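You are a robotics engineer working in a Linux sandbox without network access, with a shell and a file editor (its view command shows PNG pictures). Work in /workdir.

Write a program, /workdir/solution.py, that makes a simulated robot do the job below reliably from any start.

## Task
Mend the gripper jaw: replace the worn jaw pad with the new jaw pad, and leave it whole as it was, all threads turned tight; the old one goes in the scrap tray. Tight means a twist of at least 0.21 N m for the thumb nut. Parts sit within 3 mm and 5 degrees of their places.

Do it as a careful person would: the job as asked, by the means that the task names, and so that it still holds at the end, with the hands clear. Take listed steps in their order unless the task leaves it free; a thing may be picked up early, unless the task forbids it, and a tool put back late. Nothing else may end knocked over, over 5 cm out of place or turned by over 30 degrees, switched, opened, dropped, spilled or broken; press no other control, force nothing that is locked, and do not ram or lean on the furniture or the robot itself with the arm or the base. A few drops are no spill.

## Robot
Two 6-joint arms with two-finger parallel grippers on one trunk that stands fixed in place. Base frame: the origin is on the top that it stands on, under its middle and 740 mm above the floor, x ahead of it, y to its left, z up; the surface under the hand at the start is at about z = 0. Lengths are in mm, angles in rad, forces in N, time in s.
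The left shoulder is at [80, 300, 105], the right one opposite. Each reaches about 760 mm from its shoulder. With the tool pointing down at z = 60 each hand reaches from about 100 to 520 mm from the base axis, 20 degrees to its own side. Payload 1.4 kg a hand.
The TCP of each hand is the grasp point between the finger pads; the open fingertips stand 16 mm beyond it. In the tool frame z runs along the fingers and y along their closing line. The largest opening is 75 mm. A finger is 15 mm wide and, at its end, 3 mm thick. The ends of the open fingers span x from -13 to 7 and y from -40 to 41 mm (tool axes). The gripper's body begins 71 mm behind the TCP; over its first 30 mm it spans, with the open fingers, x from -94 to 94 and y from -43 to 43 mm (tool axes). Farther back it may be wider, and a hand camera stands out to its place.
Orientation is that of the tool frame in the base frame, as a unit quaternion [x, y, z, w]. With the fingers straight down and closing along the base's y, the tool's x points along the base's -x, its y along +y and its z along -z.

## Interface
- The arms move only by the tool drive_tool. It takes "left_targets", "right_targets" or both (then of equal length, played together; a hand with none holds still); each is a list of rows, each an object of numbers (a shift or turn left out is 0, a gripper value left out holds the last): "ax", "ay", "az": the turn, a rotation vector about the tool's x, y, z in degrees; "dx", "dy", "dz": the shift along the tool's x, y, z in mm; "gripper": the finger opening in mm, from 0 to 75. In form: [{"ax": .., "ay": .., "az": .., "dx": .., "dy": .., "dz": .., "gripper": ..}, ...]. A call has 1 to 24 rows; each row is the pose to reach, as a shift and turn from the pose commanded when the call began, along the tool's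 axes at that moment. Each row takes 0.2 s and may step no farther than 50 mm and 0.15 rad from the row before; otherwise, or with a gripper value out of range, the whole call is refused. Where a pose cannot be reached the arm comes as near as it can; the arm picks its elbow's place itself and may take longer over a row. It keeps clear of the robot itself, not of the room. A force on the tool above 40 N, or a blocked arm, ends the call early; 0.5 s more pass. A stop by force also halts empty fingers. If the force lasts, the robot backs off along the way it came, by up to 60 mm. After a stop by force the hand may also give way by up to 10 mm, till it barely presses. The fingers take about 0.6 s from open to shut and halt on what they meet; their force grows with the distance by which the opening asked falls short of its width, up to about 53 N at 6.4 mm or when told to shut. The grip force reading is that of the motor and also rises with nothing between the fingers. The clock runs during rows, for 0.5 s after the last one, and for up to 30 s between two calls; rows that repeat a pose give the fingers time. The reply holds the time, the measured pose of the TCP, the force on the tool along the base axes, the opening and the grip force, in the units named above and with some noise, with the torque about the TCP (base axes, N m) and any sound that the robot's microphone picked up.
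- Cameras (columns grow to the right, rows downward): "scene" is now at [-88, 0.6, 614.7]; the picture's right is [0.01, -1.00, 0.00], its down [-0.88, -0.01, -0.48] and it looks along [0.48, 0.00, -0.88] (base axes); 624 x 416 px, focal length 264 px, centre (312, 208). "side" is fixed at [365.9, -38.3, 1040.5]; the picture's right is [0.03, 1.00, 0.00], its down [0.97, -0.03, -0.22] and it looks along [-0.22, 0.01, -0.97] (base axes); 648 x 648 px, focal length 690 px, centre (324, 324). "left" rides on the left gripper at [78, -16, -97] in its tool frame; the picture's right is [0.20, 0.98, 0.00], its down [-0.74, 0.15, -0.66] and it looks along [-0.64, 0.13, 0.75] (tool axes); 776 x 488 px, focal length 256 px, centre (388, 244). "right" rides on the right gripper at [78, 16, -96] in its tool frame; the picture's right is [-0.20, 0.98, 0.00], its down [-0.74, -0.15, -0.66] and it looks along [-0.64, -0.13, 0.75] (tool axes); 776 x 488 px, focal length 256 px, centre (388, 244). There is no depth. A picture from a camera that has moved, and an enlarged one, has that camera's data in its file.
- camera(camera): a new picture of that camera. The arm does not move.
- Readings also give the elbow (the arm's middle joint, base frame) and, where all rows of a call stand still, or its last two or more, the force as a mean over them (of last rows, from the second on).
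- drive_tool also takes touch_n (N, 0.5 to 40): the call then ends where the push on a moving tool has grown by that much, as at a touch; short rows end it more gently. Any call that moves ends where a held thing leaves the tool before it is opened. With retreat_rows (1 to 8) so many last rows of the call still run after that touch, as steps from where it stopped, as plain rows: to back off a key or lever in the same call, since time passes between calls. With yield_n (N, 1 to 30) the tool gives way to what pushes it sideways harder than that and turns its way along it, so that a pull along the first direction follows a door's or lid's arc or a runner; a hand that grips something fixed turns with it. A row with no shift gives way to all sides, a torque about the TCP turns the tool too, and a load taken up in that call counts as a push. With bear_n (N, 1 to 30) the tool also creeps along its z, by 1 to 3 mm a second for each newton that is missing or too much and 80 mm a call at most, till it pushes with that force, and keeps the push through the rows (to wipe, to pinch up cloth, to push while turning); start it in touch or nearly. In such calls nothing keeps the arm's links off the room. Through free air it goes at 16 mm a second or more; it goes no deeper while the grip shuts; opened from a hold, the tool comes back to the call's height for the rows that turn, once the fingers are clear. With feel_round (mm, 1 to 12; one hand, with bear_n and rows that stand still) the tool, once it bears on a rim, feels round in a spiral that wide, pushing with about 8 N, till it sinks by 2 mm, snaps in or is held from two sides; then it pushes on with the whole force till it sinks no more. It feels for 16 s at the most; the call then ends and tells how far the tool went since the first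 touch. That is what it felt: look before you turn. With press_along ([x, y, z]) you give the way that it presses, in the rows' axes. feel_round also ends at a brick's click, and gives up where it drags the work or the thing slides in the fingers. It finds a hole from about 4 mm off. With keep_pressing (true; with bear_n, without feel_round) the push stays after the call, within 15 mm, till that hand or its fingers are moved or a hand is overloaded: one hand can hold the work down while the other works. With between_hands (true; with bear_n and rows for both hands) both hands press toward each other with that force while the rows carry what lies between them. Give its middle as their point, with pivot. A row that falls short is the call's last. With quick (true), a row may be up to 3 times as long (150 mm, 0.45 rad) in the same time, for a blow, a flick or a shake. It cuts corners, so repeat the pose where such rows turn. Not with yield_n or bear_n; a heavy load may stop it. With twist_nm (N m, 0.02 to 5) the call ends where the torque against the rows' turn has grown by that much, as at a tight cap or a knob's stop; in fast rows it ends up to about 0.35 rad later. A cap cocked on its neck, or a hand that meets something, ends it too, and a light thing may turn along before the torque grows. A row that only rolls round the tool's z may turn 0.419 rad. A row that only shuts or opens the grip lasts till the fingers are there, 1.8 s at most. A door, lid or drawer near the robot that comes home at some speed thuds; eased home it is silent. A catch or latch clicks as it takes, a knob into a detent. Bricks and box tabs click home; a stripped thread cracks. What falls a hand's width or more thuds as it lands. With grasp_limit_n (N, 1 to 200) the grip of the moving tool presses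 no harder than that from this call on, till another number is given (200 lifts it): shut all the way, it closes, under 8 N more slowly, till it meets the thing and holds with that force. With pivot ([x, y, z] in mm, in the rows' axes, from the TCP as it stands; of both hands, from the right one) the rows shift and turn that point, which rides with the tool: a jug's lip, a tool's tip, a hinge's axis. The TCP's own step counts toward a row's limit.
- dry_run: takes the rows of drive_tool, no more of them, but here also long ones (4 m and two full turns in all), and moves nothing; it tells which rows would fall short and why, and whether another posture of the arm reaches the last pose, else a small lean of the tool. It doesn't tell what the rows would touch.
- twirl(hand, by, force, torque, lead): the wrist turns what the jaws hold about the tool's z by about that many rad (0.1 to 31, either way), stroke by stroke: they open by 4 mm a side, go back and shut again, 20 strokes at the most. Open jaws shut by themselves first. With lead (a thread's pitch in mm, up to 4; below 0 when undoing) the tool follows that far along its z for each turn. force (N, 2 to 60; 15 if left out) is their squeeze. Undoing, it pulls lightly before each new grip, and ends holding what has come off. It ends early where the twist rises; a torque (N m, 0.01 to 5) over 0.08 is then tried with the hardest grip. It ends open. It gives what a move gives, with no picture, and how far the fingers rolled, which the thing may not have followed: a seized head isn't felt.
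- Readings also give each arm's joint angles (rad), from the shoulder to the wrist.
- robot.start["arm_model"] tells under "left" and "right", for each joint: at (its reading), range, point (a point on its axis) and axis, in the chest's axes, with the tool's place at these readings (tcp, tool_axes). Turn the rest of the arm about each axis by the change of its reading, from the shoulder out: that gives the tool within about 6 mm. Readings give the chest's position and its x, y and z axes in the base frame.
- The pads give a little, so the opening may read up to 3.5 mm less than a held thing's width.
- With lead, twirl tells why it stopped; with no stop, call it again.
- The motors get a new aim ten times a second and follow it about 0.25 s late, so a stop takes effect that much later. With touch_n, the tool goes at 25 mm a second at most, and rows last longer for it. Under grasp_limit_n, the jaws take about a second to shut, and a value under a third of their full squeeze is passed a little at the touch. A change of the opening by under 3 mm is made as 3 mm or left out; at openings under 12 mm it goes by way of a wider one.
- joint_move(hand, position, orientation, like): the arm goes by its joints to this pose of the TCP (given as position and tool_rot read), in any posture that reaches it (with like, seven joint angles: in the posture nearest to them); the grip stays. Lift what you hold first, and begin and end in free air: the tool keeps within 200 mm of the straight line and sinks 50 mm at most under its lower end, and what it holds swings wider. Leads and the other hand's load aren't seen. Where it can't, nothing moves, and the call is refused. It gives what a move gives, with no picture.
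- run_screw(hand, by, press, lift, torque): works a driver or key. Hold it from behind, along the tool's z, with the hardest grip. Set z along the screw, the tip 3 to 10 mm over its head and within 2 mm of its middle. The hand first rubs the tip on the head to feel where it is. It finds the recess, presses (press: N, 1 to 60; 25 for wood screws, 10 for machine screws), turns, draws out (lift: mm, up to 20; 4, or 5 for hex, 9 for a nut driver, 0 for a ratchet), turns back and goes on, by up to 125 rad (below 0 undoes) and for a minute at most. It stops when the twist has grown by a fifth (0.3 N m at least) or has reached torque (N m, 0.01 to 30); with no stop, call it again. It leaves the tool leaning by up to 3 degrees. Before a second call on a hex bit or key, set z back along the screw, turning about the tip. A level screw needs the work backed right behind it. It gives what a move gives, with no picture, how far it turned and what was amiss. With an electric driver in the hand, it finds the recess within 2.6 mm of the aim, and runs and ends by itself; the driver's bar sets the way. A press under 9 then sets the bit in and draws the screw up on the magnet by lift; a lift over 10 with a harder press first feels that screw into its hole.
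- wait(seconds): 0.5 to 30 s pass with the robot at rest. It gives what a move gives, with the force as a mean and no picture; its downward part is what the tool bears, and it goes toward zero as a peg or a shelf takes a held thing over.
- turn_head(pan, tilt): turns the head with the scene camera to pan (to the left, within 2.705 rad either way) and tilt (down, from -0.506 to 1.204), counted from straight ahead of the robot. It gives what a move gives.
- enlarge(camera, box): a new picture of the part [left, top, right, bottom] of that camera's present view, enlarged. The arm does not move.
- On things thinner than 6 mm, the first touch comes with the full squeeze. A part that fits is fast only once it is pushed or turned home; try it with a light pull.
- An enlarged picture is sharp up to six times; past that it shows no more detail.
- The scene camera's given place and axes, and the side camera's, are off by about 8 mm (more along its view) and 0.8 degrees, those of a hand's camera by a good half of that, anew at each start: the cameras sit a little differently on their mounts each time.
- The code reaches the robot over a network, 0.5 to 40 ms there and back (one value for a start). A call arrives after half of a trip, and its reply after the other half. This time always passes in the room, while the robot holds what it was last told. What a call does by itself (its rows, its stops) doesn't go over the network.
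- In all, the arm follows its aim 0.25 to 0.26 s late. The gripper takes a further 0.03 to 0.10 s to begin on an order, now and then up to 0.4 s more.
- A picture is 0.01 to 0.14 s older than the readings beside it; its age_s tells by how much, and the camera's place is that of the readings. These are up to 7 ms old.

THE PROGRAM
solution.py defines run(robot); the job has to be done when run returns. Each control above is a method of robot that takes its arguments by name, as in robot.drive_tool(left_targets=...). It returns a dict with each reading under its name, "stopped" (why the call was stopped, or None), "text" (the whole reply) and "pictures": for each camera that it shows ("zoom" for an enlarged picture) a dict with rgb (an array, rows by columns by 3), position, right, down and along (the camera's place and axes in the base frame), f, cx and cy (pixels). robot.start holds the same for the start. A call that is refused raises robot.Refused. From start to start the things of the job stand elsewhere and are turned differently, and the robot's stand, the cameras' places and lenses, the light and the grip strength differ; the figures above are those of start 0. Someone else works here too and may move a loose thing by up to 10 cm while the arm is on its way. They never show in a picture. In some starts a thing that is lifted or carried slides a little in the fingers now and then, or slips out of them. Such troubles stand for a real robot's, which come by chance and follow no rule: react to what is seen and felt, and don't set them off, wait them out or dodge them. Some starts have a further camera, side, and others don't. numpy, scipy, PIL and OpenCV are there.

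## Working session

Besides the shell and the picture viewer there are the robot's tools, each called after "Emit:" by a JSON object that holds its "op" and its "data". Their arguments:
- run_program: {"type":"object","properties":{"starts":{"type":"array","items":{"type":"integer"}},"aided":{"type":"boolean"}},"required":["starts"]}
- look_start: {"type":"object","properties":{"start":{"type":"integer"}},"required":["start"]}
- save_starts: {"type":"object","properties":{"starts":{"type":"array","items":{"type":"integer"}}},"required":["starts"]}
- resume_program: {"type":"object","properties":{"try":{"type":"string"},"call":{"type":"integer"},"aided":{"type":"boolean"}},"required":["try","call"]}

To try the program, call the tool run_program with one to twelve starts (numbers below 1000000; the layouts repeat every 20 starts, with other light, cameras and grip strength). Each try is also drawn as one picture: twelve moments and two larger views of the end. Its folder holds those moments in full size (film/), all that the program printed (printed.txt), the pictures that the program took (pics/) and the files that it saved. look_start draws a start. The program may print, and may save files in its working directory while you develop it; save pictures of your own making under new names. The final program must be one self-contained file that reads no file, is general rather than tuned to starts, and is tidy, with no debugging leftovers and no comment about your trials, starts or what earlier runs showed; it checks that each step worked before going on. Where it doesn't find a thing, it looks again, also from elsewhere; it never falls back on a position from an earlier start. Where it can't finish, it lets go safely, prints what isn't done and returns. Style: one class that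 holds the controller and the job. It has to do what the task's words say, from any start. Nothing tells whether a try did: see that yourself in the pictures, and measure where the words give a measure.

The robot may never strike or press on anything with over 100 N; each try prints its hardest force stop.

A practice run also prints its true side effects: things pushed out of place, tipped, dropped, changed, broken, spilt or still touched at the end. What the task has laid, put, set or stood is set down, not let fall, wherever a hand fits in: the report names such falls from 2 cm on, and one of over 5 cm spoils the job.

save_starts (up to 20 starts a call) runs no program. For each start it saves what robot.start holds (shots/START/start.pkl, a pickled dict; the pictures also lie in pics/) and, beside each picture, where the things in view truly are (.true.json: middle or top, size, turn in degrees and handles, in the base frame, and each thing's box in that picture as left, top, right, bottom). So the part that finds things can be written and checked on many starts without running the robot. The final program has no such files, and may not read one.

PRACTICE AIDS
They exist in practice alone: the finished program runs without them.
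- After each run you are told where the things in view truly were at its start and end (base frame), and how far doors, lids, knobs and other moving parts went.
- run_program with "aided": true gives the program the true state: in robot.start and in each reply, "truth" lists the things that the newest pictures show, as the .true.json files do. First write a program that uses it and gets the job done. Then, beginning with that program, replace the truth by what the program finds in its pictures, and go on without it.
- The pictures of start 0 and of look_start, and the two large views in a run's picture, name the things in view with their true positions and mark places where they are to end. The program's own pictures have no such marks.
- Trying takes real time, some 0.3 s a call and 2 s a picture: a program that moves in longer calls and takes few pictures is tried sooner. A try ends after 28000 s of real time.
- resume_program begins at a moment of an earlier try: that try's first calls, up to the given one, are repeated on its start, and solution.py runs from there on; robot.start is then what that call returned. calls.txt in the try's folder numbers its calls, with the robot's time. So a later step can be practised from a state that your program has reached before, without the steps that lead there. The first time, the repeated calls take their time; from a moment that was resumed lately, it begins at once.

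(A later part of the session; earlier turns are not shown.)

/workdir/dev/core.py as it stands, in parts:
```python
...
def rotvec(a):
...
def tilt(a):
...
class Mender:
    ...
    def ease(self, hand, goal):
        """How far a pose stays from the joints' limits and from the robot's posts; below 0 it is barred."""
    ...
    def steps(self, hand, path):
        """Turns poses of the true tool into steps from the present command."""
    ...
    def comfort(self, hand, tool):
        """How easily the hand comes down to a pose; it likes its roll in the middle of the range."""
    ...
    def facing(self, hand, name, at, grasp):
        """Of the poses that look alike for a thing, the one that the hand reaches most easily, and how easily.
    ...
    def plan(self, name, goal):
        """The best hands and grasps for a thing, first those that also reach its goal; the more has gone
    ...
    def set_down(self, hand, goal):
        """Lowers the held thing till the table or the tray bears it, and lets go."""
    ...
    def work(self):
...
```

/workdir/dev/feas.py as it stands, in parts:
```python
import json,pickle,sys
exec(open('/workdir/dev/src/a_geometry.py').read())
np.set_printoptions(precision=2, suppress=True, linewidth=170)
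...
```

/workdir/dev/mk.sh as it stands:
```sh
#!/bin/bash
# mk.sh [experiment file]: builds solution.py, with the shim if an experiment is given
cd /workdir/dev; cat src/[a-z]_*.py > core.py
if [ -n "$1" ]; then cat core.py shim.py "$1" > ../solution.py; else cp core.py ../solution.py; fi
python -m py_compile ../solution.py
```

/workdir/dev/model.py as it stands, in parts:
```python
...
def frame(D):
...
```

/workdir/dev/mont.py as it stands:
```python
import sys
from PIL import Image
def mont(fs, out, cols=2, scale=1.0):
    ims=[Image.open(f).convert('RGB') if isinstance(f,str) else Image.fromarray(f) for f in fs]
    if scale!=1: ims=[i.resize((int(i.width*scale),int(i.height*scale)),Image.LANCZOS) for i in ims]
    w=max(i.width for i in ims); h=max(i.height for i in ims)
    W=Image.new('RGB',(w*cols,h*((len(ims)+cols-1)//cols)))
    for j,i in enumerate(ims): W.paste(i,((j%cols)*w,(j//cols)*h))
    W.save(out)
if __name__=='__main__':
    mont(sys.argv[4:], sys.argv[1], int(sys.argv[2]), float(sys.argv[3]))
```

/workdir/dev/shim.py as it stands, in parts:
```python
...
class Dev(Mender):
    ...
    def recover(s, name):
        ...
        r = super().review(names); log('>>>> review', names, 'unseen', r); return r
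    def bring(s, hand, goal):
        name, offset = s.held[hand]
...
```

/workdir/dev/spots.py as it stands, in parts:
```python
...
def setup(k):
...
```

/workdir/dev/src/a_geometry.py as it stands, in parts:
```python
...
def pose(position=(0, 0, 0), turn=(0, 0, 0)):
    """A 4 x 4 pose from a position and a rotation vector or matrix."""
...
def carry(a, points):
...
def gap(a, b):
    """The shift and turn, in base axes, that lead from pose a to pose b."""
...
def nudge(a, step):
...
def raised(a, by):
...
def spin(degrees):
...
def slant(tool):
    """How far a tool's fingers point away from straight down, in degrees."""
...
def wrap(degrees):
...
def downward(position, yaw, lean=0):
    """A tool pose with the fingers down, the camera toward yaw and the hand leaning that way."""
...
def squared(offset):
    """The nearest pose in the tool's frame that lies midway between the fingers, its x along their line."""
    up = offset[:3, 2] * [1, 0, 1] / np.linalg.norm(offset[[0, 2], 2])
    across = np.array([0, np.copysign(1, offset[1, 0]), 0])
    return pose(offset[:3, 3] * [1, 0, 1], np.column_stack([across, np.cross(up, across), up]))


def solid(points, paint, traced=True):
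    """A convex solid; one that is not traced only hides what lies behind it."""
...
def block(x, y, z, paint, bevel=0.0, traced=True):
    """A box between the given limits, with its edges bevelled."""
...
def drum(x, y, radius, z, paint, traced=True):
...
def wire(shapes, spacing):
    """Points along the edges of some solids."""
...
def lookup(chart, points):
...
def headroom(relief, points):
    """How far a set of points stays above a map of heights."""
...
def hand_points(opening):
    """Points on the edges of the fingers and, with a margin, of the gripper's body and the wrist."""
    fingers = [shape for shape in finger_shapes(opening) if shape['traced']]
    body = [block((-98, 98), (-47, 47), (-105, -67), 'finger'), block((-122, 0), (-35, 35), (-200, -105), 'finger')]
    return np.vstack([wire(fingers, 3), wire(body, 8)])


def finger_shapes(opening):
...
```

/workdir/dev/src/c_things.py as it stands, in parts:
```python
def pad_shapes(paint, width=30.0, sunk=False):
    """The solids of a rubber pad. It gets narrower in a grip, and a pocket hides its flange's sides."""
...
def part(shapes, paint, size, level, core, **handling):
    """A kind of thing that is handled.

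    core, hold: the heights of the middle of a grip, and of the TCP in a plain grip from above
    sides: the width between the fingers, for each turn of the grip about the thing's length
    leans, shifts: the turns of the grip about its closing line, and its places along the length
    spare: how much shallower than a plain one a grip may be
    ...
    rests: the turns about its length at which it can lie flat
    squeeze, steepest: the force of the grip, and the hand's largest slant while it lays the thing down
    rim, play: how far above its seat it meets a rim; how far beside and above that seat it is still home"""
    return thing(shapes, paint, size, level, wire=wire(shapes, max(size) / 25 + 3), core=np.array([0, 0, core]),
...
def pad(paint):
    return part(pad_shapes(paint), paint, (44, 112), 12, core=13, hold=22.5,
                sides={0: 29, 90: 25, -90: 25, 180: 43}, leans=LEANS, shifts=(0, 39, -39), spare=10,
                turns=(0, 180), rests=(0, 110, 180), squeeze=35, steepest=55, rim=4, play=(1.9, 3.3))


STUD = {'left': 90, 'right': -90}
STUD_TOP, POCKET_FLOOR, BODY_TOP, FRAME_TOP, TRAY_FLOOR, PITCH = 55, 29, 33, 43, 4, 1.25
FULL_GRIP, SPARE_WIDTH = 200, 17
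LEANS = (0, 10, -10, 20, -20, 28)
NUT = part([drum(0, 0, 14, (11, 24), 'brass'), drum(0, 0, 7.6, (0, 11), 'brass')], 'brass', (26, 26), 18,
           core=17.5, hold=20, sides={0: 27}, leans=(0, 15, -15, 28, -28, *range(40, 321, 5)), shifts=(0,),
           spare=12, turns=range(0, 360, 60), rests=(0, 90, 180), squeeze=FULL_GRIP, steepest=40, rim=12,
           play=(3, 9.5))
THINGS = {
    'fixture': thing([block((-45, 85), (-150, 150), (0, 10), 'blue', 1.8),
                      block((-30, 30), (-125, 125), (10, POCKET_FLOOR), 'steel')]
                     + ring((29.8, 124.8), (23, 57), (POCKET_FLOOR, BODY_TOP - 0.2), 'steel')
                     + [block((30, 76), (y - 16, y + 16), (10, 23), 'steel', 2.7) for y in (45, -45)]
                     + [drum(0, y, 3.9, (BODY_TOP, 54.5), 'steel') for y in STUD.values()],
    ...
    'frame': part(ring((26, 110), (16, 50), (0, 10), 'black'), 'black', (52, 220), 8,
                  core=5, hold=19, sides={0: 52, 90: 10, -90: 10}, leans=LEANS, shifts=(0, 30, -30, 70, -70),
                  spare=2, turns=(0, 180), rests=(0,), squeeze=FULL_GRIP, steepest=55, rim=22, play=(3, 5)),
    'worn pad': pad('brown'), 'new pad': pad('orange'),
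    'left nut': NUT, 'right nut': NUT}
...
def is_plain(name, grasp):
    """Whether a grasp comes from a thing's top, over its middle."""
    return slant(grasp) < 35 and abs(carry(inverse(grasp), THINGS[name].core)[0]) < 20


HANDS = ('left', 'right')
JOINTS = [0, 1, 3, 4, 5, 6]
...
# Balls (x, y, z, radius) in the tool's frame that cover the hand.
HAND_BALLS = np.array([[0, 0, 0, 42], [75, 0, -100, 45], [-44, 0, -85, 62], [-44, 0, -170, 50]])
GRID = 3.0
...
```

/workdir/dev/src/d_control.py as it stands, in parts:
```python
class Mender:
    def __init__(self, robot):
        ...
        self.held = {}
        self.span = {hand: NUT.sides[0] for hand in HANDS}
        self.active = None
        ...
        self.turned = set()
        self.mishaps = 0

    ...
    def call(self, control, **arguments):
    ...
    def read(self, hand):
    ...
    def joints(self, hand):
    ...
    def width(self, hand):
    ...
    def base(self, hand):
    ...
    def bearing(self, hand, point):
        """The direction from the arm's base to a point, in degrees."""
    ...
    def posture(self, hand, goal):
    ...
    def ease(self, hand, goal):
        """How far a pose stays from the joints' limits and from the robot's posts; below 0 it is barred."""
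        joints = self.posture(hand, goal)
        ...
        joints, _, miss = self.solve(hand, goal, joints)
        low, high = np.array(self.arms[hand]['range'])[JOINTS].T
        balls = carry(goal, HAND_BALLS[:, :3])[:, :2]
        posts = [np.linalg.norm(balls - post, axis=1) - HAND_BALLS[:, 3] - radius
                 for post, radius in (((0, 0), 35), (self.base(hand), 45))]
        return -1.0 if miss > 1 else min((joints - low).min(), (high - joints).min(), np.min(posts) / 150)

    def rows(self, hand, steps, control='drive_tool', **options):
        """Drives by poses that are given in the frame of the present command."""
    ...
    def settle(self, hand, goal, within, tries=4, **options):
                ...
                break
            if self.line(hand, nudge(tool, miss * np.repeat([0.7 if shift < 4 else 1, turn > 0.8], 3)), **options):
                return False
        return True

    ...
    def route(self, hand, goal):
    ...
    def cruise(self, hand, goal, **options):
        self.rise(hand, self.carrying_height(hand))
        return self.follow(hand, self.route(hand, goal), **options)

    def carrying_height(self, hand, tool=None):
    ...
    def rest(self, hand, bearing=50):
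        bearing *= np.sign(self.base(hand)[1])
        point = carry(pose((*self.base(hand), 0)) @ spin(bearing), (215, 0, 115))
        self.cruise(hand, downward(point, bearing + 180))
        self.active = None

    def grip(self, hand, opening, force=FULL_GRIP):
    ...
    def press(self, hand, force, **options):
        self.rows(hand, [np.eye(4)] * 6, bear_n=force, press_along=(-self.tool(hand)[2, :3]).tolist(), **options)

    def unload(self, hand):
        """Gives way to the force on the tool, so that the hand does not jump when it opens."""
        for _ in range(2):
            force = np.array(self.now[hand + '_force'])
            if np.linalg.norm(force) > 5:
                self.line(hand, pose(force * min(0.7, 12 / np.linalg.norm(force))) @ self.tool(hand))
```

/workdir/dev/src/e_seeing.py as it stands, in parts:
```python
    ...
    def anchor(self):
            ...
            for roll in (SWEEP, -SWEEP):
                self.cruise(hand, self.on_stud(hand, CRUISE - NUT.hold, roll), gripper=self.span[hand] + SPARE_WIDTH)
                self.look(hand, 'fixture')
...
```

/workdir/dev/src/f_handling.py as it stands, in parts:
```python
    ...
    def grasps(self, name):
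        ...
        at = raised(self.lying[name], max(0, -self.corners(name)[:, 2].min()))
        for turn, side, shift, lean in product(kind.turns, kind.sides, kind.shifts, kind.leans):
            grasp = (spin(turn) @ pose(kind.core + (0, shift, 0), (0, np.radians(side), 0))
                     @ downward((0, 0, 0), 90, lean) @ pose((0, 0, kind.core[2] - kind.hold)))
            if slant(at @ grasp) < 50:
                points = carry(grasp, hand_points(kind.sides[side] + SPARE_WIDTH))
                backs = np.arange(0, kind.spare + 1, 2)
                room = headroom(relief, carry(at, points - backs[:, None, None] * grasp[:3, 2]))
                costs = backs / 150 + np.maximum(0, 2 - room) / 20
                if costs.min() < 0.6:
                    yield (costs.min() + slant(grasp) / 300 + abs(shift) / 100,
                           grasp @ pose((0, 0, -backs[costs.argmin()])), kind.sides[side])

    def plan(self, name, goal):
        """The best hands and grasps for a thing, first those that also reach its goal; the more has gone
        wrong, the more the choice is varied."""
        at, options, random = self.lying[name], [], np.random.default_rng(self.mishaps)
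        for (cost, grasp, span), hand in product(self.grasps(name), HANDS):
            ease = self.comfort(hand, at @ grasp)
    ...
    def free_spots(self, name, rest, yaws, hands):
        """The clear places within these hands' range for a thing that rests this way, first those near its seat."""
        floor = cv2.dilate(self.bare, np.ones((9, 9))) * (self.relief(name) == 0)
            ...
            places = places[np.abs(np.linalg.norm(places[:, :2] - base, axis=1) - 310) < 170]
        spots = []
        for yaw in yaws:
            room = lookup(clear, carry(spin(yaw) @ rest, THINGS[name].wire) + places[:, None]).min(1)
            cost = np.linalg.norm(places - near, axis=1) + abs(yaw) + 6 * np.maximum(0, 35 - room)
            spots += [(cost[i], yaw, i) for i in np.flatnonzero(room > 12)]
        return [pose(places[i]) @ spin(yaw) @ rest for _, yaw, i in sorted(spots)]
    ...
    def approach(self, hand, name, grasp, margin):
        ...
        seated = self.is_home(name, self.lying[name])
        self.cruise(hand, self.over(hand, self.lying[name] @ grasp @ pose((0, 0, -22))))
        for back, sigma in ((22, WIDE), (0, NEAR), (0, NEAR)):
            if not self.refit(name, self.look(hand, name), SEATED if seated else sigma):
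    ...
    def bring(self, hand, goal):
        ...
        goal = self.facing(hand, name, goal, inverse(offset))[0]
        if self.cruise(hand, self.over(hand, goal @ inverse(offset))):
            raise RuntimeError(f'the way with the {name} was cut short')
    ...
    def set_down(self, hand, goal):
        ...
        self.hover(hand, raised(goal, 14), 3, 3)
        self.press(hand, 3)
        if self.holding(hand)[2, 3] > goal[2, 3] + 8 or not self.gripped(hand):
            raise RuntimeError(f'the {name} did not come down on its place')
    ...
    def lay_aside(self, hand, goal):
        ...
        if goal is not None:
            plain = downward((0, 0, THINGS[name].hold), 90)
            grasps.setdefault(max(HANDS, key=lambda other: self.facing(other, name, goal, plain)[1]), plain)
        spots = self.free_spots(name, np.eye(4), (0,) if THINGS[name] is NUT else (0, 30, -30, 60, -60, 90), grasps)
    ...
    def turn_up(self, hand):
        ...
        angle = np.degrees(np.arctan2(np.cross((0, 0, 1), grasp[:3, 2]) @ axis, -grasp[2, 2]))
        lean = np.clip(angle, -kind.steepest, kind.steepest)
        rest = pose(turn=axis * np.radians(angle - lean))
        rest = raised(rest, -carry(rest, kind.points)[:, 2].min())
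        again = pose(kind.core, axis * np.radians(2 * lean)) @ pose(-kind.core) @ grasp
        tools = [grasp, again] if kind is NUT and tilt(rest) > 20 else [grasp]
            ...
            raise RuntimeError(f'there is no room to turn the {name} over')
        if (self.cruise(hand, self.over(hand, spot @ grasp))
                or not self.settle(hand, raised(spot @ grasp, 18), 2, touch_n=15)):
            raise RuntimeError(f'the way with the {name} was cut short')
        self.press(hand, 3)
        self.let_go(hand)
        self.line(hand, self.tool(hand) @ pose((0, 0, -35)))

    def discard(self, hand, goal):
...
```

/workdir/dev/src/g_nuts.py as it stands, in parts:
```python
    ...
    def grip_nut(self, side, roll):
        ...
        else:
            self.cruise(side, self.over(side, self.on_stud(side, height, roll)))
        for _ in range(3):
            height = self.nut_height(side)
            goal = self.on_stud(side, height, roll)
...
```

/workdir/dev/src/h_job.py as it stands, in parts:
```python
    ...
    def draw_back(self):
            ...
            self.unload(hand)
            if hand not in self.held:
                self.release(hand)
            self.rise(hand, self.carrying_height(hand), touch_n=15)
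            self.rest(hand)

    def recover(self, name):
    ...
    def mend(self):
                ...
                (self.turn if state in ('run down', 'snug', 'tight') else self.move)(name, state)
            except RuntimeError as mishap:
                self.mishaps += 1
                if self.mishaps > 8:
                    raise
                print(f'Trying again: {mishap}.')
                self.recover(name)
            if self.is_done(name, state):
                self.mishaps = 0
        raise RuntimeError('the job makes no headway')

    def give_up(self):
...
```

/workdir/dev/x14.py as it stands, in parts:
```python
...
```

```bash
cd /workdir/dev; rm -rf src_old4; cp -r src src_old4; python - <<'E'
import re
def sub(f, a, b):
    s = open('src/' + f).read()
    assert s.count(a) == 1, (f, a, s.count(a))
    open('src/' + f, 'w').write(s.replace(a, b))

sub('a_geometry.py', '''    """The nearest pose in the tool's frame that lies midway between the fingers, its x along their line."""
    up = offset[:3, 2] * [1, 0, 1] / np.linalg.norm(offset[[0, 2], 2])
    across = np.array([0, np.copysign(1, offset[1, 0]), 0])
    return pose(offset[:3, 3] * [1, 0, 1], np.column_stack([across, np.cross(up, across), up]))
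''', '''    """The nearest pose in the tool's frame with a thing, or a rail of it, square between the fingers."""
    up = offset[:3, 2] * [1, 0, 1] / np.linalg.norm(offset[[0, 2], 2])
    across = np.array([0, np.copysign(1, offset[1, 0]), 0])
    return pose((offset[0, 3], RAIL * round(offset[1, 3] / RAIL), offset[2, 3]),
                np.column_stack([across, np.cross(up, across), up]))
''')
sub('a_geometry.py', '''    """Points on the edges of the fingers and, with a margin, of the gripper's body and the wrist."""
    fingers = [shape for shape in finger_shapes(opening) if shape['traced']]
    body = [block((-98, 98), (-47, 47), (-105, -67), 'finger'), block((-122, 0), (-35, 35), (-200, -105), 'finger')]
    return np.vstack([wire(fingers, 3), wire(body, 8)])
''', '''    """Points on the edges of the fingers and, with a margin, of the gripper's body, the camera and the wrist."""
    fingers = [shape for shape in finger_shapes(opening) if shape['traced']]
    section = ((-100, -110), (-100, -48), (-55, -37), (8, -50), (8, -110))
    body = [solid([(x, side * (opening / 2 + 27), z) for x, z in section for side in (1, -1)], 'finger'),
            block((0, 103), (-35, 35), (-135, -88), 'finger'), drum(-44, 0, 75, (-230, -148), 'finger')]
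    return np.vstack([wire(fingers, 3), wire(body, 8)])
''')

sub('c_things.py', '''    core, hold: the heights of the middle of a grip, and of the TCP in a plain grip from above
    sides: the width between the fingers, for each turn of the grip about the thing's length
''', '''    core: the height of the middle of a grip
    grips: for each grip its turn about the thing's length, its place across the thing, the width between the
        fingers, and how far the TCP stays short of the core; the plain grip from above is the first
''')
sub('c_things.py', '''    squeeze, steepest: the force of the grip, and the hand's largest slant while it lays the thing down
''', '''    squeeze: the force of the grip
''')
sub('c_things.py', '''    return part(pad_shapes(paint), paint, (44, 112), 12, core=13, hold=22.5,
                sides={0: 29, 90: 25, -90: 25, 180: 43}, leans=LEANS, shifts=(0, 39, -39), spare=10,
                turns=(0, 180), rests=(0, 110, 180), squeeze=35, steepest=55, rim=4, play=(1.9, 3.3))
''', '''    return part(pad_shapes(paint), paint, (44, 112), 12, core=13,
                grips=((0, 0, 29, 9.5), (90, 0, 25, 9.5), (-90, 0, 25, 9.5), (180, 0, 43, 19)),
                leans=LEANS, shifts=(0, 39, -39), spare=10, turns=(0, 180), rests=(0, 110, 180),
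                squeeze=35, rim=4, play=(1.9, 3.3))
''')
sub('c_things.py', '''FULL_GRIP, SPARE_WIDTH = 200, 17
''', '''RAIL, NUT_SPAN, NUT_HOLD = 21, 27, 20
FULL_GRIP, SPARE_WIDTH = 200, 17
''')
sub('c_things.py', '''           core=17.5, hold=20, sides={0: 27}, leans=(0, 15, -15, 28, -28, *range(40, 321, 5)), shifts=(0,),
           spare=12, turns=range(0, 360, 60), rests=(0, 90, 180), squeeze=FULL_GRIP, steepest=40, rim=12,
           play=(3, 9.5))
''', '''           core=17.5, grips=((0, 0, NUT_SPAN, 2.5),), leans=(0, 15, -15, 28, -28, *range(40, 321, 5)), shifts=(0,),
           spare=12, turns=range(0, 360, 30), rests=(0, 90, 180), squeeze=FULL_GRIP, rim=12, play=(3, 9.5))
''')
sub('c_things.py', '''                  core=5, hold=19, sides={0: 52, 90: 10, -90: 10}, leans=LEANS, shifts=(0, 30, -30, 70, -70),
                  spare=2, turns=(0, 180), rests=(0,), squeeze=FULL_GRIP, steepest=55, rim=22, play=(3, 5)),
''', '''                  core=5, grips=((0, 0, 52, 14), (0, RAIL, 10, 14), (0, -RAIL, 10, 14), (90, 0, 10, 14),
                                 (-90, 0, 10, 14)), leans=LEANS, shifts=(0, 30, -30, 70, -70),
                  spare=2, turns=(0, 180), rests=(0,), squeeze=FULL_GRIP, rim=22, play=(3, 5)),
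''')
sub('c_things.py', '''    return slant(grasp) < 35 and abs(carry(inverse(grasp), THINGS[name].core)[0]) < 20
''', '''    return slant(grasp) < 35 and (np.abs(carry(inverse(grasp), THINGS[name].core)[:2]) < (20, 10)).all()


def grasp_of(kind, grip, turn=0, shift=0, lean=0):
    """The tool's pose in a thing's frame."""
    side, across, _, short = grip
    return (spin(turn) @ pose(kind.core + (across, shift, 0), (0, np.radians(side), 0))
            @ downward((0, 0, 0), 90, lean) @ pose((0, 0, -short)))
''')
sub('c_things.py', '''[-44, 0, -85, 62], [-44, 0, -170, 50]])''', '''[-44, 0, -85, 65], [-44, 0, -170, 85]])''')

for f in ('d_control.py', 'e_seeing.py', 'g_nuts.py'):
    s = open('src/' + f).read()
    open('src/' + f, 'w').write(s.replace('NUT.sides[0]', 'NUT_SPAN').replace('NUT.hold', 'NUT_HOLD'))
sub('d_control.py', '''        low, high = np.array(self.arms[hand]['range'])[JOINTS].T
        balls = carry(goal, HAND_BALLS[:, :3])[:, :2]
        posts = [np.linalg.norm(balls - post, axis=1) - HAND_BALLS[:, 3] - radius
                 for post, radius in (((0, 0), 35), (self.base(hand), 45))]
        return -1.0 if miss > 1 else min((joints - low).min(), (high - joints).min(), np.min(posts) / 150)
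''', '''        low, high = np.array(self.arms[hand]['range'])[JOINTS].T
        balls = carry(goal, HAND_BALLS[:, :3])[:, :2]
        room = min((np.linalg.norm(balls - post, axis=1) - HAND_BALLS[:, 3] - radius).min()
                   for post, radius in (((0, 0), 35), (self.base(hand), 45)))
        ahead = np.radians(80 + self.bearing(hand, balls[3]) * np.sign(self.base(hand)[1]))
        return -1.0 if miss > 1 or min(room, ahead) < 0 else min(*(joints - low), *(high - joints), room / 100, ahead)
''')
sub('d_control.py', '''        """How far a pose stays from the joints' limits and from the robot's posts; below 0 it is barred."""''',
 '''        """How far a pose stays from the joints' limits, and clear of and before the posts; below 0 it is barred."""''')
sub('d_control.py', '''            if self.line(hand, nudge(tool, miss * np.repeat([0.7 if shift < 4 else 1, turn > 0.8], 3)), **options):
                return False
''', '''            if (self.line(hand, nudge(tool, miss * np.repeat([0.7 if shift < 4 else 1, turn > 0.8], 3)), **options)
                    or self.now[hand + '_force'][2] > 10):
                return False
''')
sub('d_control.py', '''        self.rise(hand, self.carrying_height(hand))
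        return self.follow(hand, self.route(hand, goal), **options)
''', '''        """Goes over everything to a pose; tells whether it got there."""
        self.rise(hand, self.carrying_height(hand))
        path = self.route(hand, goal)
        self.follow(hand, path, **options)
        return np.linalg.norm(gap(self.tool(hand), path[-1]) * np.repeat([1, 100], 3)) < 30
''')
sub('d_control.py', '''        bearing *= np.sign(self.base(hand)[1])
        point = carry(pose((*self.base(hand), 0)) @ spin(bearing), (215, 0, 115))
        self.cruise(hand, downward(point, bearing + 180))
        self.active = None
''', '''        """Takes the hand aside; where the robot itself bars the straight way, the arm goes by its joints."""
        bearing *= np.sign(self.base(hand)[1])
        goal = downward(carry(pose((*self.base(hand), 0)) @ spin(bearing), (215, 0, 115)), bearing + 180)
        if not (self.cruise(hand, goal) or self.cruise(hand, goal)):
            self.call('joint_move', hand=hand, position=goal[:3, 3].tolist(),
                      orientation=Rotation.from_matrix(goal[:3, :3]).as_quat().tolist(),
                      like=np.insert(self.posture(hand, goal), 2, 0).tolist())
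        self.active = None
''')
sub('d_control.py', '''        self.rows(hand, [np.eye(4)] * 6, bear_n=force, press_along=(-self.tool(hand)[2, :3]).tolist(), **options)
''', '''        """Presses straight down till the tool sinks no more."""
        for _ in range(1 if options else 9):
            start = self.tool(hand)
            self.rows(hand, [np.eye(4)] * 7, bear_n=force, press_along=(-start[2, :3]).tolist(), **options)
            if self.now['stopped'] or self.tool(hand)[2, 3] > start[2, 3] - 3:
                break
''')

sub('f_handling.py', '''        for turn, side, shift, lean in product(kind.turns, kind.sides, kind.shifts, kind.leans):
            grasp = (spin(turn) @ pose(kind.core + (0, shift, 0), (0, np.radians(side), 0))
                     @ downward((0, 0, 0), 90, lean) @ pose((0, 0, kind.core[2] - kind.hold)))
            if slant(at @ grasp) < 50:
                points = carry(grasp, hand_points(kind.sides[side] + SPARE_WIDTH))
                backs = np.arange(0, kind.spare + 1, 2)
                room = headroom(relief, carry(at, points - backs[:, None, None] * grasp[:3, 2]))
                costs = backs / 150 + np.maximum(0, 2 - room) / 20
                if costs.min() < 0.6:
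                    yield (costs.min() + slant(grasp) / 300 + abs(shift) / 100,
                           grasp @ pose((0, 0, -backs[costs.argmin()])), kind.sides[side])
''', '''        backs = np.arange(0, kind.spare + 1, 2)
        for grip, turn, shift, lean in product(kind.grips, kind.turns, kind.shifts, kind.leans):
            grasp = grasp_of(kind, grip, turn, shift, lean)
            tool = at @ grasp
            if slant(tool) < 50:
                room = headroom(relief, carry(tool, hand_points(grip[2] + SPARE_WIDTH))
                                - backs[:, None, None] * tool[:3, 2])
                costs = backs / 150 + np.maximum(0, 2 - room) / 12
                if costs.min() < 0.8:
                    yield (costs.min() + abs(wrap(lean)) / 300 + abs(shift) / 100 + abs(tool[2, 1]) / 4,
                           grasp @ pose((0, 0, -backs[costs.argmin()])), grip[2])
''')
sub('f_handling.py', '''        """The clear places within these hands' range for a thing that rests this way, first those near its seat."""''',
 '''        """The clear places within these hands' range for a thing that rests this way; first come those that are
        near its seat, but roomy and well away from the robot."""''')
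sub('f_handling.py', '''        spots = []
        for yaw in yaws:
            room = lookup(clear, carry(spin(yaw) @ rest, THINGS[name].wire) + places[:, None]).min(1)
            cost = np.linalg.norm(places - near, axis=1) + abs(yaw) + 6 * np.maximum(0, 35 - room)
''', '''        away = np.min([np.linalg.norm(places[:, :2] - post, axis=1) for post in (0, *map(self.base, HANDS))], axis=0)
        remote, spots = np.linalg.norm(places - near, axis=1) + 2.5 * np.maximum(0, 210 - away), []
        for yaw in yaws:
            room = lookup(clear, carry(spin(yaw) @ rest, THINGS[name].wire) + places[:, None]).min(1)
            cost = remote + abs(wrap(yaw)) / 2 + 6 * np.maximum(0, 35 - room)
''')
sub('f_handling.py', '''        self.cruise(hand, self.over(hand, self.lying[name] @ grasp @ pose((0, 0, -22))))
''', '''        if not self.cruise(hand, self.over(hand, self.lying[name] @ grasp @ pose((0, 0, -22)))):
            raise RuntimeError(f'the way to the {name} was cut short')
''')
sub('f_handling.py', '''        if self.cruise(hand, self.over(hand, goal @ inverse(offset))):''', '''        if not self.cruise(hand, self.over(hand, goal @ inverse(offset))):''')
sub('f_handling.py', '''self.holding(hand)[2, 3] > goal[2, 3] + 8 or''', '''self.holding(hand)[2, 3] > goal[2, 3] + 6 or''')
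sub('f_handling.py', '''            plain = downward((0, 0, THINGS[name].hold), 90)
''', '''            plain = grasp_of(THINGS[name], THINGS[name].grips[0])
''')
sub('f_handling.py', '''        lean = np.clip(angle, -kind.steepest, kind.steepest)
        rest = pose(turn=axis * np.radians(angle - lean))
        rest = raised(rest, -carry(rest, kind.points)[:, 2].min())
''', '''        points = hand_points(self.span[hand] + SPARE_WIDTH)
        for lean in np.sign(angle) * np.arange(min(abs(angle), 58), 0, -2):
            rest = pose(turn=axis * np.radians(angle - lean))
            rest = raised(rest, -carry(rest, kind.points)[:, 2].min())
            if carry(rest @ grasp, points[points[:, 2] < -30])[:, 2].min() > 2:
                break
''')
sub('f_handling.py', '''        if (self.cruise(hand, self.over(hand, spot @ grasp))
                or not self.settle(hand, raised(spot @ grasp, 18), 2, touch_n=15)):
            raise RuntimeError(f'the way with the {name} was cut short')
        self.press(hand, 3)
        self.let_go(hand)
        self.line(hand, self.tool(hand) @ pose((0, 0, -35)))
''', '''        if not (self.cruise(hand, self.over(hand, spot @ grasp))
                and self.settle(hand, raised(spot @ grasp, 14), 2, touch_n=15)):
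            raise RuntimeError(f'the way with the {name} was cut short')
        self.press(hand, 3)
        self.let_go(hand)
        tool = self.tool(hand)
        self.line(hand, pose(tool[:3, 2] * (-45, -45, -45 if kind is NUT else -4)) @ tool, stride=8)
''')
sub('g_nuts.py', '''        else:
            self.cruise(side, self.over(side, self.on_stud(side, height, roll)))
''', '''        elif not self.cruise(side, self.over(side, self.on_stud(side, height, roll))):
            raise RuntimeError(f'the way to the {name} was cut short')
''')
sub('h_job.py', '''            if hand not in self.held:
                self.release(hand)
''', '''            if hand not in self.held:
                self.release(hand)
                if self.width(hand) < self.span[hand] + SPARE_WIDTH - 4:
                    self.grip(hand, max(0, self.width(hand) - 4))
''')
sub('h_job.py', '''            except RuntimeError as mishap:
                self.mishaps += 1
                if self.mishaps > 8:
                    raise
                print(f'Trying again: {mishap}.')
                self.recover(name)
            if self.is_done(name, state):
                self.mishaps = 0
        raise RuntimeError('the job makes no headway')
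''', '''            except RuntimeError as mishap:
                print(f'Mishap: {mishap}.')
                self.recover(name)
            self.tries = 0 if self.is_done(name, state) else self.tries + 1
            if self.tries > 12:
                break
        raise RuntimeError('the job makes no headway')
''')
sub('h_job.py', '''                for _ in range(2):
                    self.press(hand, 3)
''', '''                self.press(hand, 3)
''')
for f in ('d_control.py', 'f_handling.py'):
    s = open('src/' + f).read()
    open('src/' + f, 'w').write(s.replace('self.mishaps', 'self.tries'))
sub('f_handling.py', '0.004 * self.tries ** 2', '0.002 * self.tries ** 2')
E
./mk.sh x14.py; grep -n 'cruise(' src/*.py | cut -c1-150; grep -n -E '\.hold\b|\.sides|steepest|mishaps' src/*.py shim.py; ls ../runs/025*/state_* | head -30; cat spots.py
```

```text
src/d_control.py:201:    def cruise(self, hand, goal, **options):
src/d_control.py:231:        if not (self.cruise(hand, goal) or self.cruise(hand, goal)):
src/e_seeing.py:198:                self.cruise(hand, eye, gripper=75)
src/e_seeing.py:250:                self.cruise(hand, self.on_stud(hand, CRUISE - NUT_HOLD, roll), gripper=self.span[hand] + SPARE_WIDTH)
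src/f_handling.py:96:        if not self.cruise(hand, self.over(hand, self.lying[name] @ grasp @ pose((0, 0, -22)))):
src/f_handling.py:144:        if not self.cruise(hand, self.over(hand, goal @ inverse(offset))):
src/f_handling.py:212:        if not (self.cruise(hand, self.over(hand, spot @ grasp))
src/g_nuts.py:39:        elif not self.cruise(side, self.over(side, self.on_stud(side, height, roll))):
../runs/025_start11/state_mishap85.pkl
../runs/025_start30/state_mishap58.pkl
../runs/025_start36/state_mishap28.pkl
../runs/025_start5/state_mishap64.pkl
import pickle,json,glob,time,sys
from core import *
from mont import mont
np.set_printoptions(precision=2, suppress=True, linewidth=170)
class R: pass
def setup(k):
    r=R(); r.start=pickle.load(open(f'/workdir/shots/{k}/start.pkl','rb')); m=Mender(r)
    t=json.load(open(glob.glob(f'/workdir/shots/{k}/pics/*scene.true.json')[0])); t=t['things'] if isinstance(t,dict) else t
    T={x['name']:x for x in t}
    m.lying['fixture']=pose((*T['clamp frame']['centre'][:2],0))
    m.lying.update({n:m.seat(n) for n in SEATS})
    m.lying['tray']=pose((*T['scrap tray']['centre'][:2],0)); m.lying['new pad']=pose((*T['new jaw pad']['centre'][:2],0))@spin(T['new jaw pad']['yaw']-90)
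    p=dict(r.start['pictures']['scene']); m.place_camera('scene',[p]); m.snap=lambda c:p; m.locate_leaflet()
    m.bring=lambda hand,goal:m.facing(hand,m.held[hand][0],goal,inverse(m.held[hand][1]))[0]
    def sd(hand,goal): m.lying[m.held.pop(hand)[0]]=goal
    m.set_down=sd
    return m
def desc(g): return f'g{g[:3,3].round()} sl{slant(g):.0f}'
if __name__=='__main__':
  for k in map(int,sys.argv[1:]):
    m=setup(k); out=[]; t0=time.time()
    for n in ('left nut','right nut','frame'):
        if n=='frame': hand,g,sp=m.plan(n,None)[0]
        else: hand,g=n.split()[0],downward((0,0,20),90)
        del m.lying[n]; m.held[hand]=(n,inverse(g)); m.lay_aside(hand,None); s=m.lying[n]; out.append(f'{hand[0]} {s[:2,3]} {heading(s):.0f} e{m.facing(hand,n,s,g)[1]:.2f}')
    for n,w in (('worn pad','in the tray'),('new pad','home'),('frame','home'),('left nut','home'),('right nut','home')):
        goal=m.destination(n,w); hand,g,sp=m.plan(n,goal)[0]; out.append(f'{n[0]}:{hand[0]} {desc(g)} e{m.comfort(hand,m.lying[n]@g):.2f}/{m.facing(hand,n,goal,g)[1]:.2f}'); m.lying[n]=goal
    print(k,m.lying['fixture'][:2,3],m.lying['leaflet'][:2,3],' | '.join(out),f'{time.time()-t0:.0f}s')
```

```bash
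cd /workdir/dev; sed -i 's/    m.bring=lambda/    m.bare[100:100+int(m.lying["fixture"][0,3])+330,700-520:700+520]=1\n    m.bring=lambda/' spots.py; sed -i 's/def desc.*/def desc(g): return f"g{g[1,3]:.0f},{g[2,3]:.0f} s{slant(g):.0f}"/' spots.py; (python spots.py 0 1 2 3 4 5 6 7 8 9 > /tmp/s1.txt 2>&1 &  python spots.py 10 11 12 13 14 15 16 17 18 19 > /tmp/s2.txt 2>&1; wait); cat /tmp/s1.txt /tmp/s2.txt | sed 's/\. / /g; s/\.\]/]/g; s/  */ /g' | cut -c1-330
```

```text
0 [250 -30] [343.11 3.91] l [160 140] 60 e0.36 | r [ 150 -120] 120 e0.36 | r [ 380 -360] 180 e0.35 | w:r g-0,22 s0 e0.36/0.35 | n:l g-2,22 s10 e0.36/0.34 | f:r g-0,19 s0 e0.35/0.36 | l:l g0,20 s0 e0.36/0.35 | r:r g0,20 s0 e0.36/0.36 24s
1 [300 20] [445.11 86.09] l [200 140] 30 e0.36 | r [ 210 -160] 120 e0.36 | l [380 320] 180 e0.35 | w:r g-2,24 s10 e0.36/0.35 | n:l g0,22 s0 e0.36/0.29 | f:l g0,19 s0 e0.35/0.29 | l:l g0,20 s0 e0.36/0.35 | r:r g0,20 s0 e0.36/0.35 18s
2 [250 -30] [ 478.11 -140.09] l [160 140] 60 e0.36 | r [ 150 -120] 120 e0.36 | r [ 400 -100] 0 e0.36 | w:r g-0,22 s0 e0.36/0.35 | n:l g2,22 s10 e0.35/0.34 | f:r g-0,19 s0 e0.36/0.36 | l:l g0,20 s0 e0.36/0.35 | r:r g0,20 s0 e0.36/0.36 13s
3 [250 -30] [472.11 -68.09] l [160 140] 60 e0.36 | r [ 150 -120] 120 e0.36 | r [400 -80] 0 e0.35 | w:r g-0,22 s0 e0.36/0.35 | n:l g-2,22 s10 e0.36/0.34 | f:r g-0,19 s0 e0.35/0.36 | l:l g0,20 s0 e0.36/0.35 | r:r g0,20 s0 e0.36/0.36 15s
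4 [300 20] [448.11 -47.09] l [260 220] 60 e0.36 | r [ 210 -160] 120 e0.36 | l [200 80] 0 e0.32 | w:r g-2,24 s10 e0.36/0.35 | n:l g0,22 s0 e0.36/0.29 | f:l g0,19 s0 e0.32/0.29 | l:l g0,20 s0 e0.36/0.35 | r:r g0,20 s0 e0.36/0.35 24s
5 [250 70] [361.44 112.84] l [260 360] 120 e0.36 | r [ 160 -120] 120 e0.36 | l [250 440] 90 e0.36 | w:r g-2,24 s10 e0.30/0.35 | n:l g-3,22 s20 e0.17/0.09 | f:l g0,19 s0 e0.36/0.36 | l:l g0,20 s0 e0.36/0.36 | r:r g0,20 s0 e0.36/0.34 26s
6 [300 -80] [532.11 -38.09] l [200 60] 30 e0.36 | r [ 200 -140] 150 e0.36 | r [ 440 -120] 0 e0.31 | w:r g-0,22 s0 e0.36/0.35 | n:l g-2,22 s10 e0.33/0.29 | f:r g-0,19 s0 e0.31/0.36 | l:l g0,20 s0 e0.36/0.30 | r:r g0,20 s0 e0.36/0.36 31s
7 [200 70] [421.11 129.91] l [270 280] 90 e0.36 | r [ 110 -120] 90 e0.31 | l [350 60] 0 e0.36 | w:r g-0,22 s0 e0.16/0.35 | n:l g-2,22 s10 e0.36/0.27 | f:l g0,19 s0 e0.36/0.31 | l:l g0,20 s0 e0.36/0.36 | r:r g0,20 s0 e0.31/0.35 18s
8 [250 -80] [466.44 -94.16] l [170 120] 30 e0.36 | r [ 150 -120] 120 e0.36 | r [ 400 -180] 0 e0.35 | w:r g-0,22 s0 e0.36/0.35 | n:l g-2,22 s10 e0.26/0.29 | f:r g-0,19 s0 e0.35/0.36 | l:l g0,20 s0 e0.36/0.33 | r:r g0,20 s0 e0.36/0.36 29s
9 [300 120] [493.98 117.18] l [270 320] 90 e0.36 | r [210 -60] 150 e0.36 | l [190 120] 0 e0.36 | w:r g-4,24 s20 e0.36/0.35 | n:l g2,22 s10 e0.35/0.28 | f:l g0,19 s0 e0.36/0.36 | l:l g0,20 s0 e0.36/0.36 | r:l g0,20 s0 e0.33/0.32 25s
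10 [250 -30] [397.11 69.91] l [160 140] 60 e0.36 | r [ 150 -120] 120 e0.36 | r [ 400 -300] 0 e0.35 | w:r g-0,22 s0 e0.36/0.35 | n:l g2,22 s10 e0.36/0.34 | f:r g-0,19 s0 e0.35/0.36 | l:l g0,20 s0 e0.36/0.35 | r:r g0,20 s0 e0.36/0.36 20s
11 [200 -80] [385.98 -32.82] l [200 120] 30 e0.36 | r [ 100 -140] 90 e0.31 | r [ 310 -380] 180 e0.35 | w:r g-0,22 s0 e0.32/0.35 | n:l g0,22 s0 e0.24/0.15 | f:r g-0,21 s0 e0.35/0.32 | l:l g0,20 s0 e0.36/0.35 | r:r g0,20 s0 e0.31/0.36 22s
12 [300 20] [493.44 28.16] l [270 220] 60 e0.36 | r [ 210 -160] 120 e0.36 | l [440 160] 0 e0.35 | w:r g-2,24 s10 e0.36/0.35 | n:l g-0,22 s0 e0.36/0.29 | f:l g0,19 s0 e0.35/0.29 | l:l g0,20 s0 e0.36/0.35 | r:r g0,20 s0 e0.36/0.35 28s
13 [300 -80] [ 487.11 -144.91] l [230 120] 30 e0.36 | r [ 200 -140] 150 e0.36 | r [ 430 -100] 0 e0.31 | w:r g-0,22 s0 e0.36/0.35 | n:l g3,22 s20 e0.21/0.36 | f:r g-0,19 s0 e0.31/0.36 | l:l g0,20 s0 e0.36/0.30 | r:r g0,20 s0 e0.36/0.36 33s
14 [300 20] [445.11 -75.91] l [260 220] 60 e0.36 | r [ 210 -160] 120 e0.36 | l [200 80] 0 e0.32 | w:r g-2,24 s10 e0.36/0.35 | n:l g-0,22 s0 e0.35/0.29 | f:l g0,19 s0 e0.32/0.29 | l:l g0,20 s0 e0.36/0.35 | r:r g0,20 s0 e0.36/0.35 23s
15 [250 70] [454.98 152.82] l [270 280] 90 e0.36 | r [ 160 -120] 120 e0.36 | l [390 60] 0 e0.33 | w:r g-2,24 s10 e0.30/0.35 | n:l g-0,22 s0 e0.36/0.36 | f:l g0,19 s0 e0.33/0.36 | l:l g0,20 s0 e0.36/0.36 | r:r g0,20 s0 e0.36/0.34 23s
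16 [300 -80] [445.44 76.16] l [200 100] 30 e0.36 | r [ 200 -140] 150 e0.36 | r [ 440 -300] 180 e0.35 | w:r g-0,22 s0 e0.36/0.35 | n:l g-3,22 s20 e0.34/0.36 | f:r g-0,19 s0 e0.35/0.36 | l:l g0,20 s0 e0.36/0.30 | r:r g0,20 s0 e0.36/0.36 22s
17 [300 20] [406.11 20.09] l [200 140] 30 e0.36 | r [ 210 -160] 120 e0.36 | l [350 320] 180 e0.35 | w:r g-2,24 s10 e0.36/0.35 | n:l g-0,22 s0 e0.36/0.29 | f:l g0,19 s0 e0.35/0.29 | l:l g0,20 s0 e0.36/0.35 | r:r g0,20 s0 e0.36/0.35 19s
18 [250 -30] [484 39] l [160 140] 60 e0.36 | r [ 150 -120] 120 e0.36 | r [400 -60] 0 e0.31 | w:r g-0,22 s0 e0.36/0.35 | n:l g-2,22 s10 e0.36/0.34 | f:r g-0,19 s0 e0.31/0.36 | l:l g0,20 s0 e0.36/0.35 | r:r g0,20 s0 e0.36/0.36 15s
19 [250 -30] [364.11 -12.91] l [160 140] 60 e0.36 | r [ 150 -120] 120 e0.36 | r [ 370 -380] 180 e0.35 | w:r g-0,22 s0 e0.36/0.35 | n:l g2,22 s10 e0.36/0.34 | f:r g-0,19 s0 e0.35/0.36 | l:l g0,20 s0 e0.36/0.35 | r:r g0,20 s0 e0.36/0.36 22s
```

```bash
cd /workdir/dev; sed -i 's/2.5 \* np.maximum(0, 210 - away)/3 * np.maximum(0, 180 - away)/' src/f_handling.py; ./mk.sh x14.py; (python spots.py 0 1 2 3 4 5 6 7 8 9 > /tmp/s1.txt 2>&1 &  python spots.py 10 11 12 13 14 15 16 17 18 19 > /tmp/s2.txt 2>&1; wait); cat /tmp/s1.txt /tmp/s2.txt | sed 's/\. / /g; s/\.\]/]/g; s/  */ /g; s/| w:.*//' | cut -c1-330
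```

```text
0 [250 -30] [343.11 3.91] l [150 140] 60 e0.36 | r [ 150 -140] 120 e0.36 | r [ 380 -360] 180 e0.35 
1 [300 20] [445.11 86.09] l [170 160] 0 e0.36 | r [ 200 -160] 120 e0.36 | l [130 100] 90 e0.34 
2 [250 -30] [ 478.11 -140.09] l [150 140] 60 e0.36 | r [ 150 -140] 120 e0.36 | r [ 400 -100] 0 e0.36 
3 [250 -30] [472.11 -68.09] l [150 140] 60 e0.36 | r [ 150 -140] 120 e0.36 | r [400 -80] 0 e0.35 
4 [300 20] [448.11 -47.09] l [210 200] 90 e0.36 | r [ 200 -160] 120 e0.36 | l [210 60] 0 e0.32 
5 [250 70] [361.44 112.84] l [240 300] 30 e0.35 | r [ 150 -120] 120 e0.36 | l [250 400] 120 e0.36 
6 [300 -80] [532.11 -38.09] l [200 60] 30 e0.36 | r [ 220 -260] 150 e0.36 | r [ 190 -100] 0 e0.32 
7 [200 70] [421.11 129.91] l [240 280] 120 e0.36 | r [ 110 -120] 90 e0.31 | l [350 60] 0 e0.36 
8 [250 -80] [466.44 -94.16] l [150 100] 60 e0.36 | r [ 150 -140] 120 e0.36 | r [ 400 -180] 0 e0.35 
9 [300 120] [493.98 117.18] l [270 320] 90 e0.36 | r [200 -60] 150 e0.36 | l [190 120] 0 e0.36 
10 [250 -30] [397.11 69.91] l [150 140] 60 e0.36 | r [ 150 -140] 120 e0.36 | r [ 400 -300] 0 e0.35 
11 [200 -80] [385.98 -32.82] l [110 120] 90 e0.31 | r [ 100 -140] 90 e0.31 | r [ 310 -380] 180 e0.35 
12 [300 20] [493.44 28.16] l [270 220] 60 e0.36 | r [ 200 -160] 120 e0.36 | l [440 160] 0 e0.35 
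13 [300 -80] [ 487.11 -144.91] l [230 120] 30 e0.36 | r [ 220 -260] 150 e0.36 | r [ 190 -100] 0 e0.32 
14 [300 20] [445.11 -75.91] l [210 200] 90 e0.36 | r [ 200 -160] 120 e0.36 | l [210 60] 0 e0.32 
15 [250 70] [454.98 152.82] l [240 280] 120 e0.36 | r [ 150 -120] 120 e0.36 | l [160 160] 0 e0.30 
16 [300 -80] [445.44 76.16] l [200 100] 30 e0.36 | r [ 220 -260] 150 e0.36 | r [ 190 -100] 0 e0.32 
17 [300 20] [406.11 20.09] l [200 180] 90 e0.36 | r [ 200 -160] 120 e0.36 | l [130 120] 90 e0.35 
18 [250 -30] [484 39] l [150 140] 60 e0.36 | r [ 150 -140] 120 e0.36 | r [400 -60] 0 e0.31 
19 [250 -30] [364.11 -12.91] l [150 140] 60 e0.36 | r [ 150 -140] 120 e0.36 | r [ 370 -380] 180 e0.35 
```

```bash
cd /workdir/dev; python - <<'E'
s=open('shim.py').read()
a=s.index('    def bring(s, hand, goal):')
s=s[:a]+'''    rolled = 0; abut = 0; short = False; limit = 1e9
    def steps_left(s):
        if s.now['t'] > s.limit: raise TimeoutError('time limit')
        return [x for x in super().steps_left() if not (s.short and x[1] in ('run down', 'snug', 'tight'))]
    def turn_up(s, hand):
        log('>>>> turn_up', s.held[hand][0], f'grasp slant {slant(s.held[hand][1]):.0f}'); super().turn_up(hand)
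    def bring(s, hand, goal):
        name, offset = s.held[hand]
        if name == 'frame' and s.abut:
            s.abut -= 1; fx = s.lying['fixture']
            at = fx @ pose((-75, s.rng.uniform(-20, 20), 0)); s.set_down(hand, super().bring(hand, at))
            raise RuntimeError('TEST ABUT')
        if s.dropped.get(name, 0) < s.drops.get(name, 0) and s.rng.random() < s.chance:
            s.dropped[name] = s.dropped.get(name, 0) + 1
            path = s.route(hand, s.over(hand, s.facing(hand, name, goal, inverse(offset))[0] @ inverse(offset)))[:20]
            k = s.rng.integers(len(path)); rows = []
            if 'pad' in name and s.rolled:
                s.rolled -= 1; s.follow(hand, path[:k // 2 + 1]); t = s.tool(hand)
                opts = [raised(t, 15) @ pose(turn=(np.radians(d), 0, 0)) for d in (100, -100, 85, -85)]
                g = max(opts, key=lambda g: (s.ease(hand, g) > 0, -np.linalg.norm(carry(g, (0, 0, -150))[:2] - s.base(hand))))
                s.line(hand, g); s.grip(hand, 75); s.line(hand, raised(t, 15)); raise RuntimeError('TEST ROLLED DROP')
            for i, st in enumerate(s.steps(hand, path[:k + 2])):
                rows.append(dict(zip(('dx', 'dy', 'dz', 'ax', 'ay', 'az'), np.r_[st[:3, 3], np.degrees(rotvec(st))].tolist()), **({'gripper': 75} if i >= k - 1 else {})))
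            try: s.call('drive_tool', **{hand + '_targets': rows})
            except RuntimeError: s.grip(hand, 75)
            raise RuntimeError(f'TEST DROP at row {k} of {len(path)}')
        return super().bring(hand, goal)
'''
open('shim.py','w').write(s)
E
cat > x18.py <<'E'
def run(robot):
    K = int(os.getcwd().split('start')[-1]); s = Dev(robot); s.short = True; s.limit = 1900; s.chance = 0.9
    if K % 4 == 0: s.drops = {'new pad': 2}; s.rolled = 2
    if K % 4 == 1: s.drops = {'left nut': 1, 'right nut': 2}; s.chance = 0.6
    if K % 4 == 2: s.drops = {'frame': 1, 'left nut': 1}; s.abut = 1
    if K % 4 == 3: s.drops = {'worn pad': 2, 'right nut': 1}; s.rolled = 1
    try: s.work()
    except TimeoutError: log('TIME LIMIT')
    except Exception: log(traceback.format_exc()); raise
    log('END', s.tr)
E
./mk.sh x18.py; python - <<'E'
import sys; sys.path.insert(0,'/workdir/dev')
from spots import *
m=setup(7); m.reaches=lambda *a:True
log=[]
m.cruise=lambda h,g,**k:(log.append(g),True)[1]; m.settle=lambda *a,**k:True; m.press=lambda *a:None; m.let_go=lambda h:m.held.pop(h); m.line=lambda *a,**k:None
for name,at in (('right nut',pose((113,-233,14))@spin(127)@pose(turn=(np.pi/2,0,0))@pose((0,0,-17.5))),('right nut',pose((118,-108,14))@spin(115)@pose(turn=(np.pi/2,0,0))@pose((0,0,-17.5))),('right nut',pose((330,-108,24))@pose(turn=(np.pi,0,0))),
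   ('new pad',pose((300,300,26))@pose(turn=(0,np.pi,0))),('new pad',pose((300,300,21.9))@spin(30)@pose(turn=(0,np.radians(112),0))),('frame',pose((125,70,0)))):
    m.lying[name]=at; t=time.time(); p=m.plan(name,m.seat(name))
    if not p: print(name,'none'); continue
    h,g,sp=p[0]; print(name,len(p),h,sp,g[:3,3],f'grasp slant {slant(g):.0f} tool slant {slant(at@g):.0f} ease {m.comfort(h,at@g):.2f} {time.time()-t:.1f}s')
    if slant(g)>35:
        m.span[h]=sp; del m.lying[name]; m.held[h]=(name,inverse(g)); t=time.time(); m.turn_up(h); T=log[-1]; print('   ->',T[:3,3],f'slant {slant(T):.0f} thing tilt {tilt(T@inverse(g)):.0f} {time.time()-t:.1f}s')
    m.lying[name]=m.seat(name)
E
```

```text
right nut 7 left 27 [ 0.   10.24 24.67] grasp slant 55 tool slant 35 ease 0.05 0.9s
   -> [321.52 -97.36 109.63] slant 39 thing tilt 16 0.6s
right nut 22 left 27 [ 0.    7.36 21.75] grasp slant 60 tool slant 30 ease 0.09 1.7s
   -> [350.   298.68 106.77] slant 38 thing tilt 22 5.6s
right nut 30 right 27 [3.63 6.28 4.94] grasp slant 150 tool slant 30 ease 0.35 4.4s
   -> [ 310.   -346.34  105.71] slant 48 thing tilt 102 3.0s
new pad 30 left 43 [-0.  0. -6.] grasp slant 180 tool slant 0 ease 0.35 1.3s
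   -> [240.   304.97 109.67] slant 56 thing tilt 124 0.3s
new pad 30 left 25 [-9.5  0.  13. ] grasp slant 90 tool slant 22 ease 0.20 1.8s
   -> [240.   318.83 108.72] slant 58 thing tilt 32 0.3s
frame 30 left 10 [-21.     5.47  20.04] grasp slant 20 tool slant 20 ease 0.04 1.4s
```

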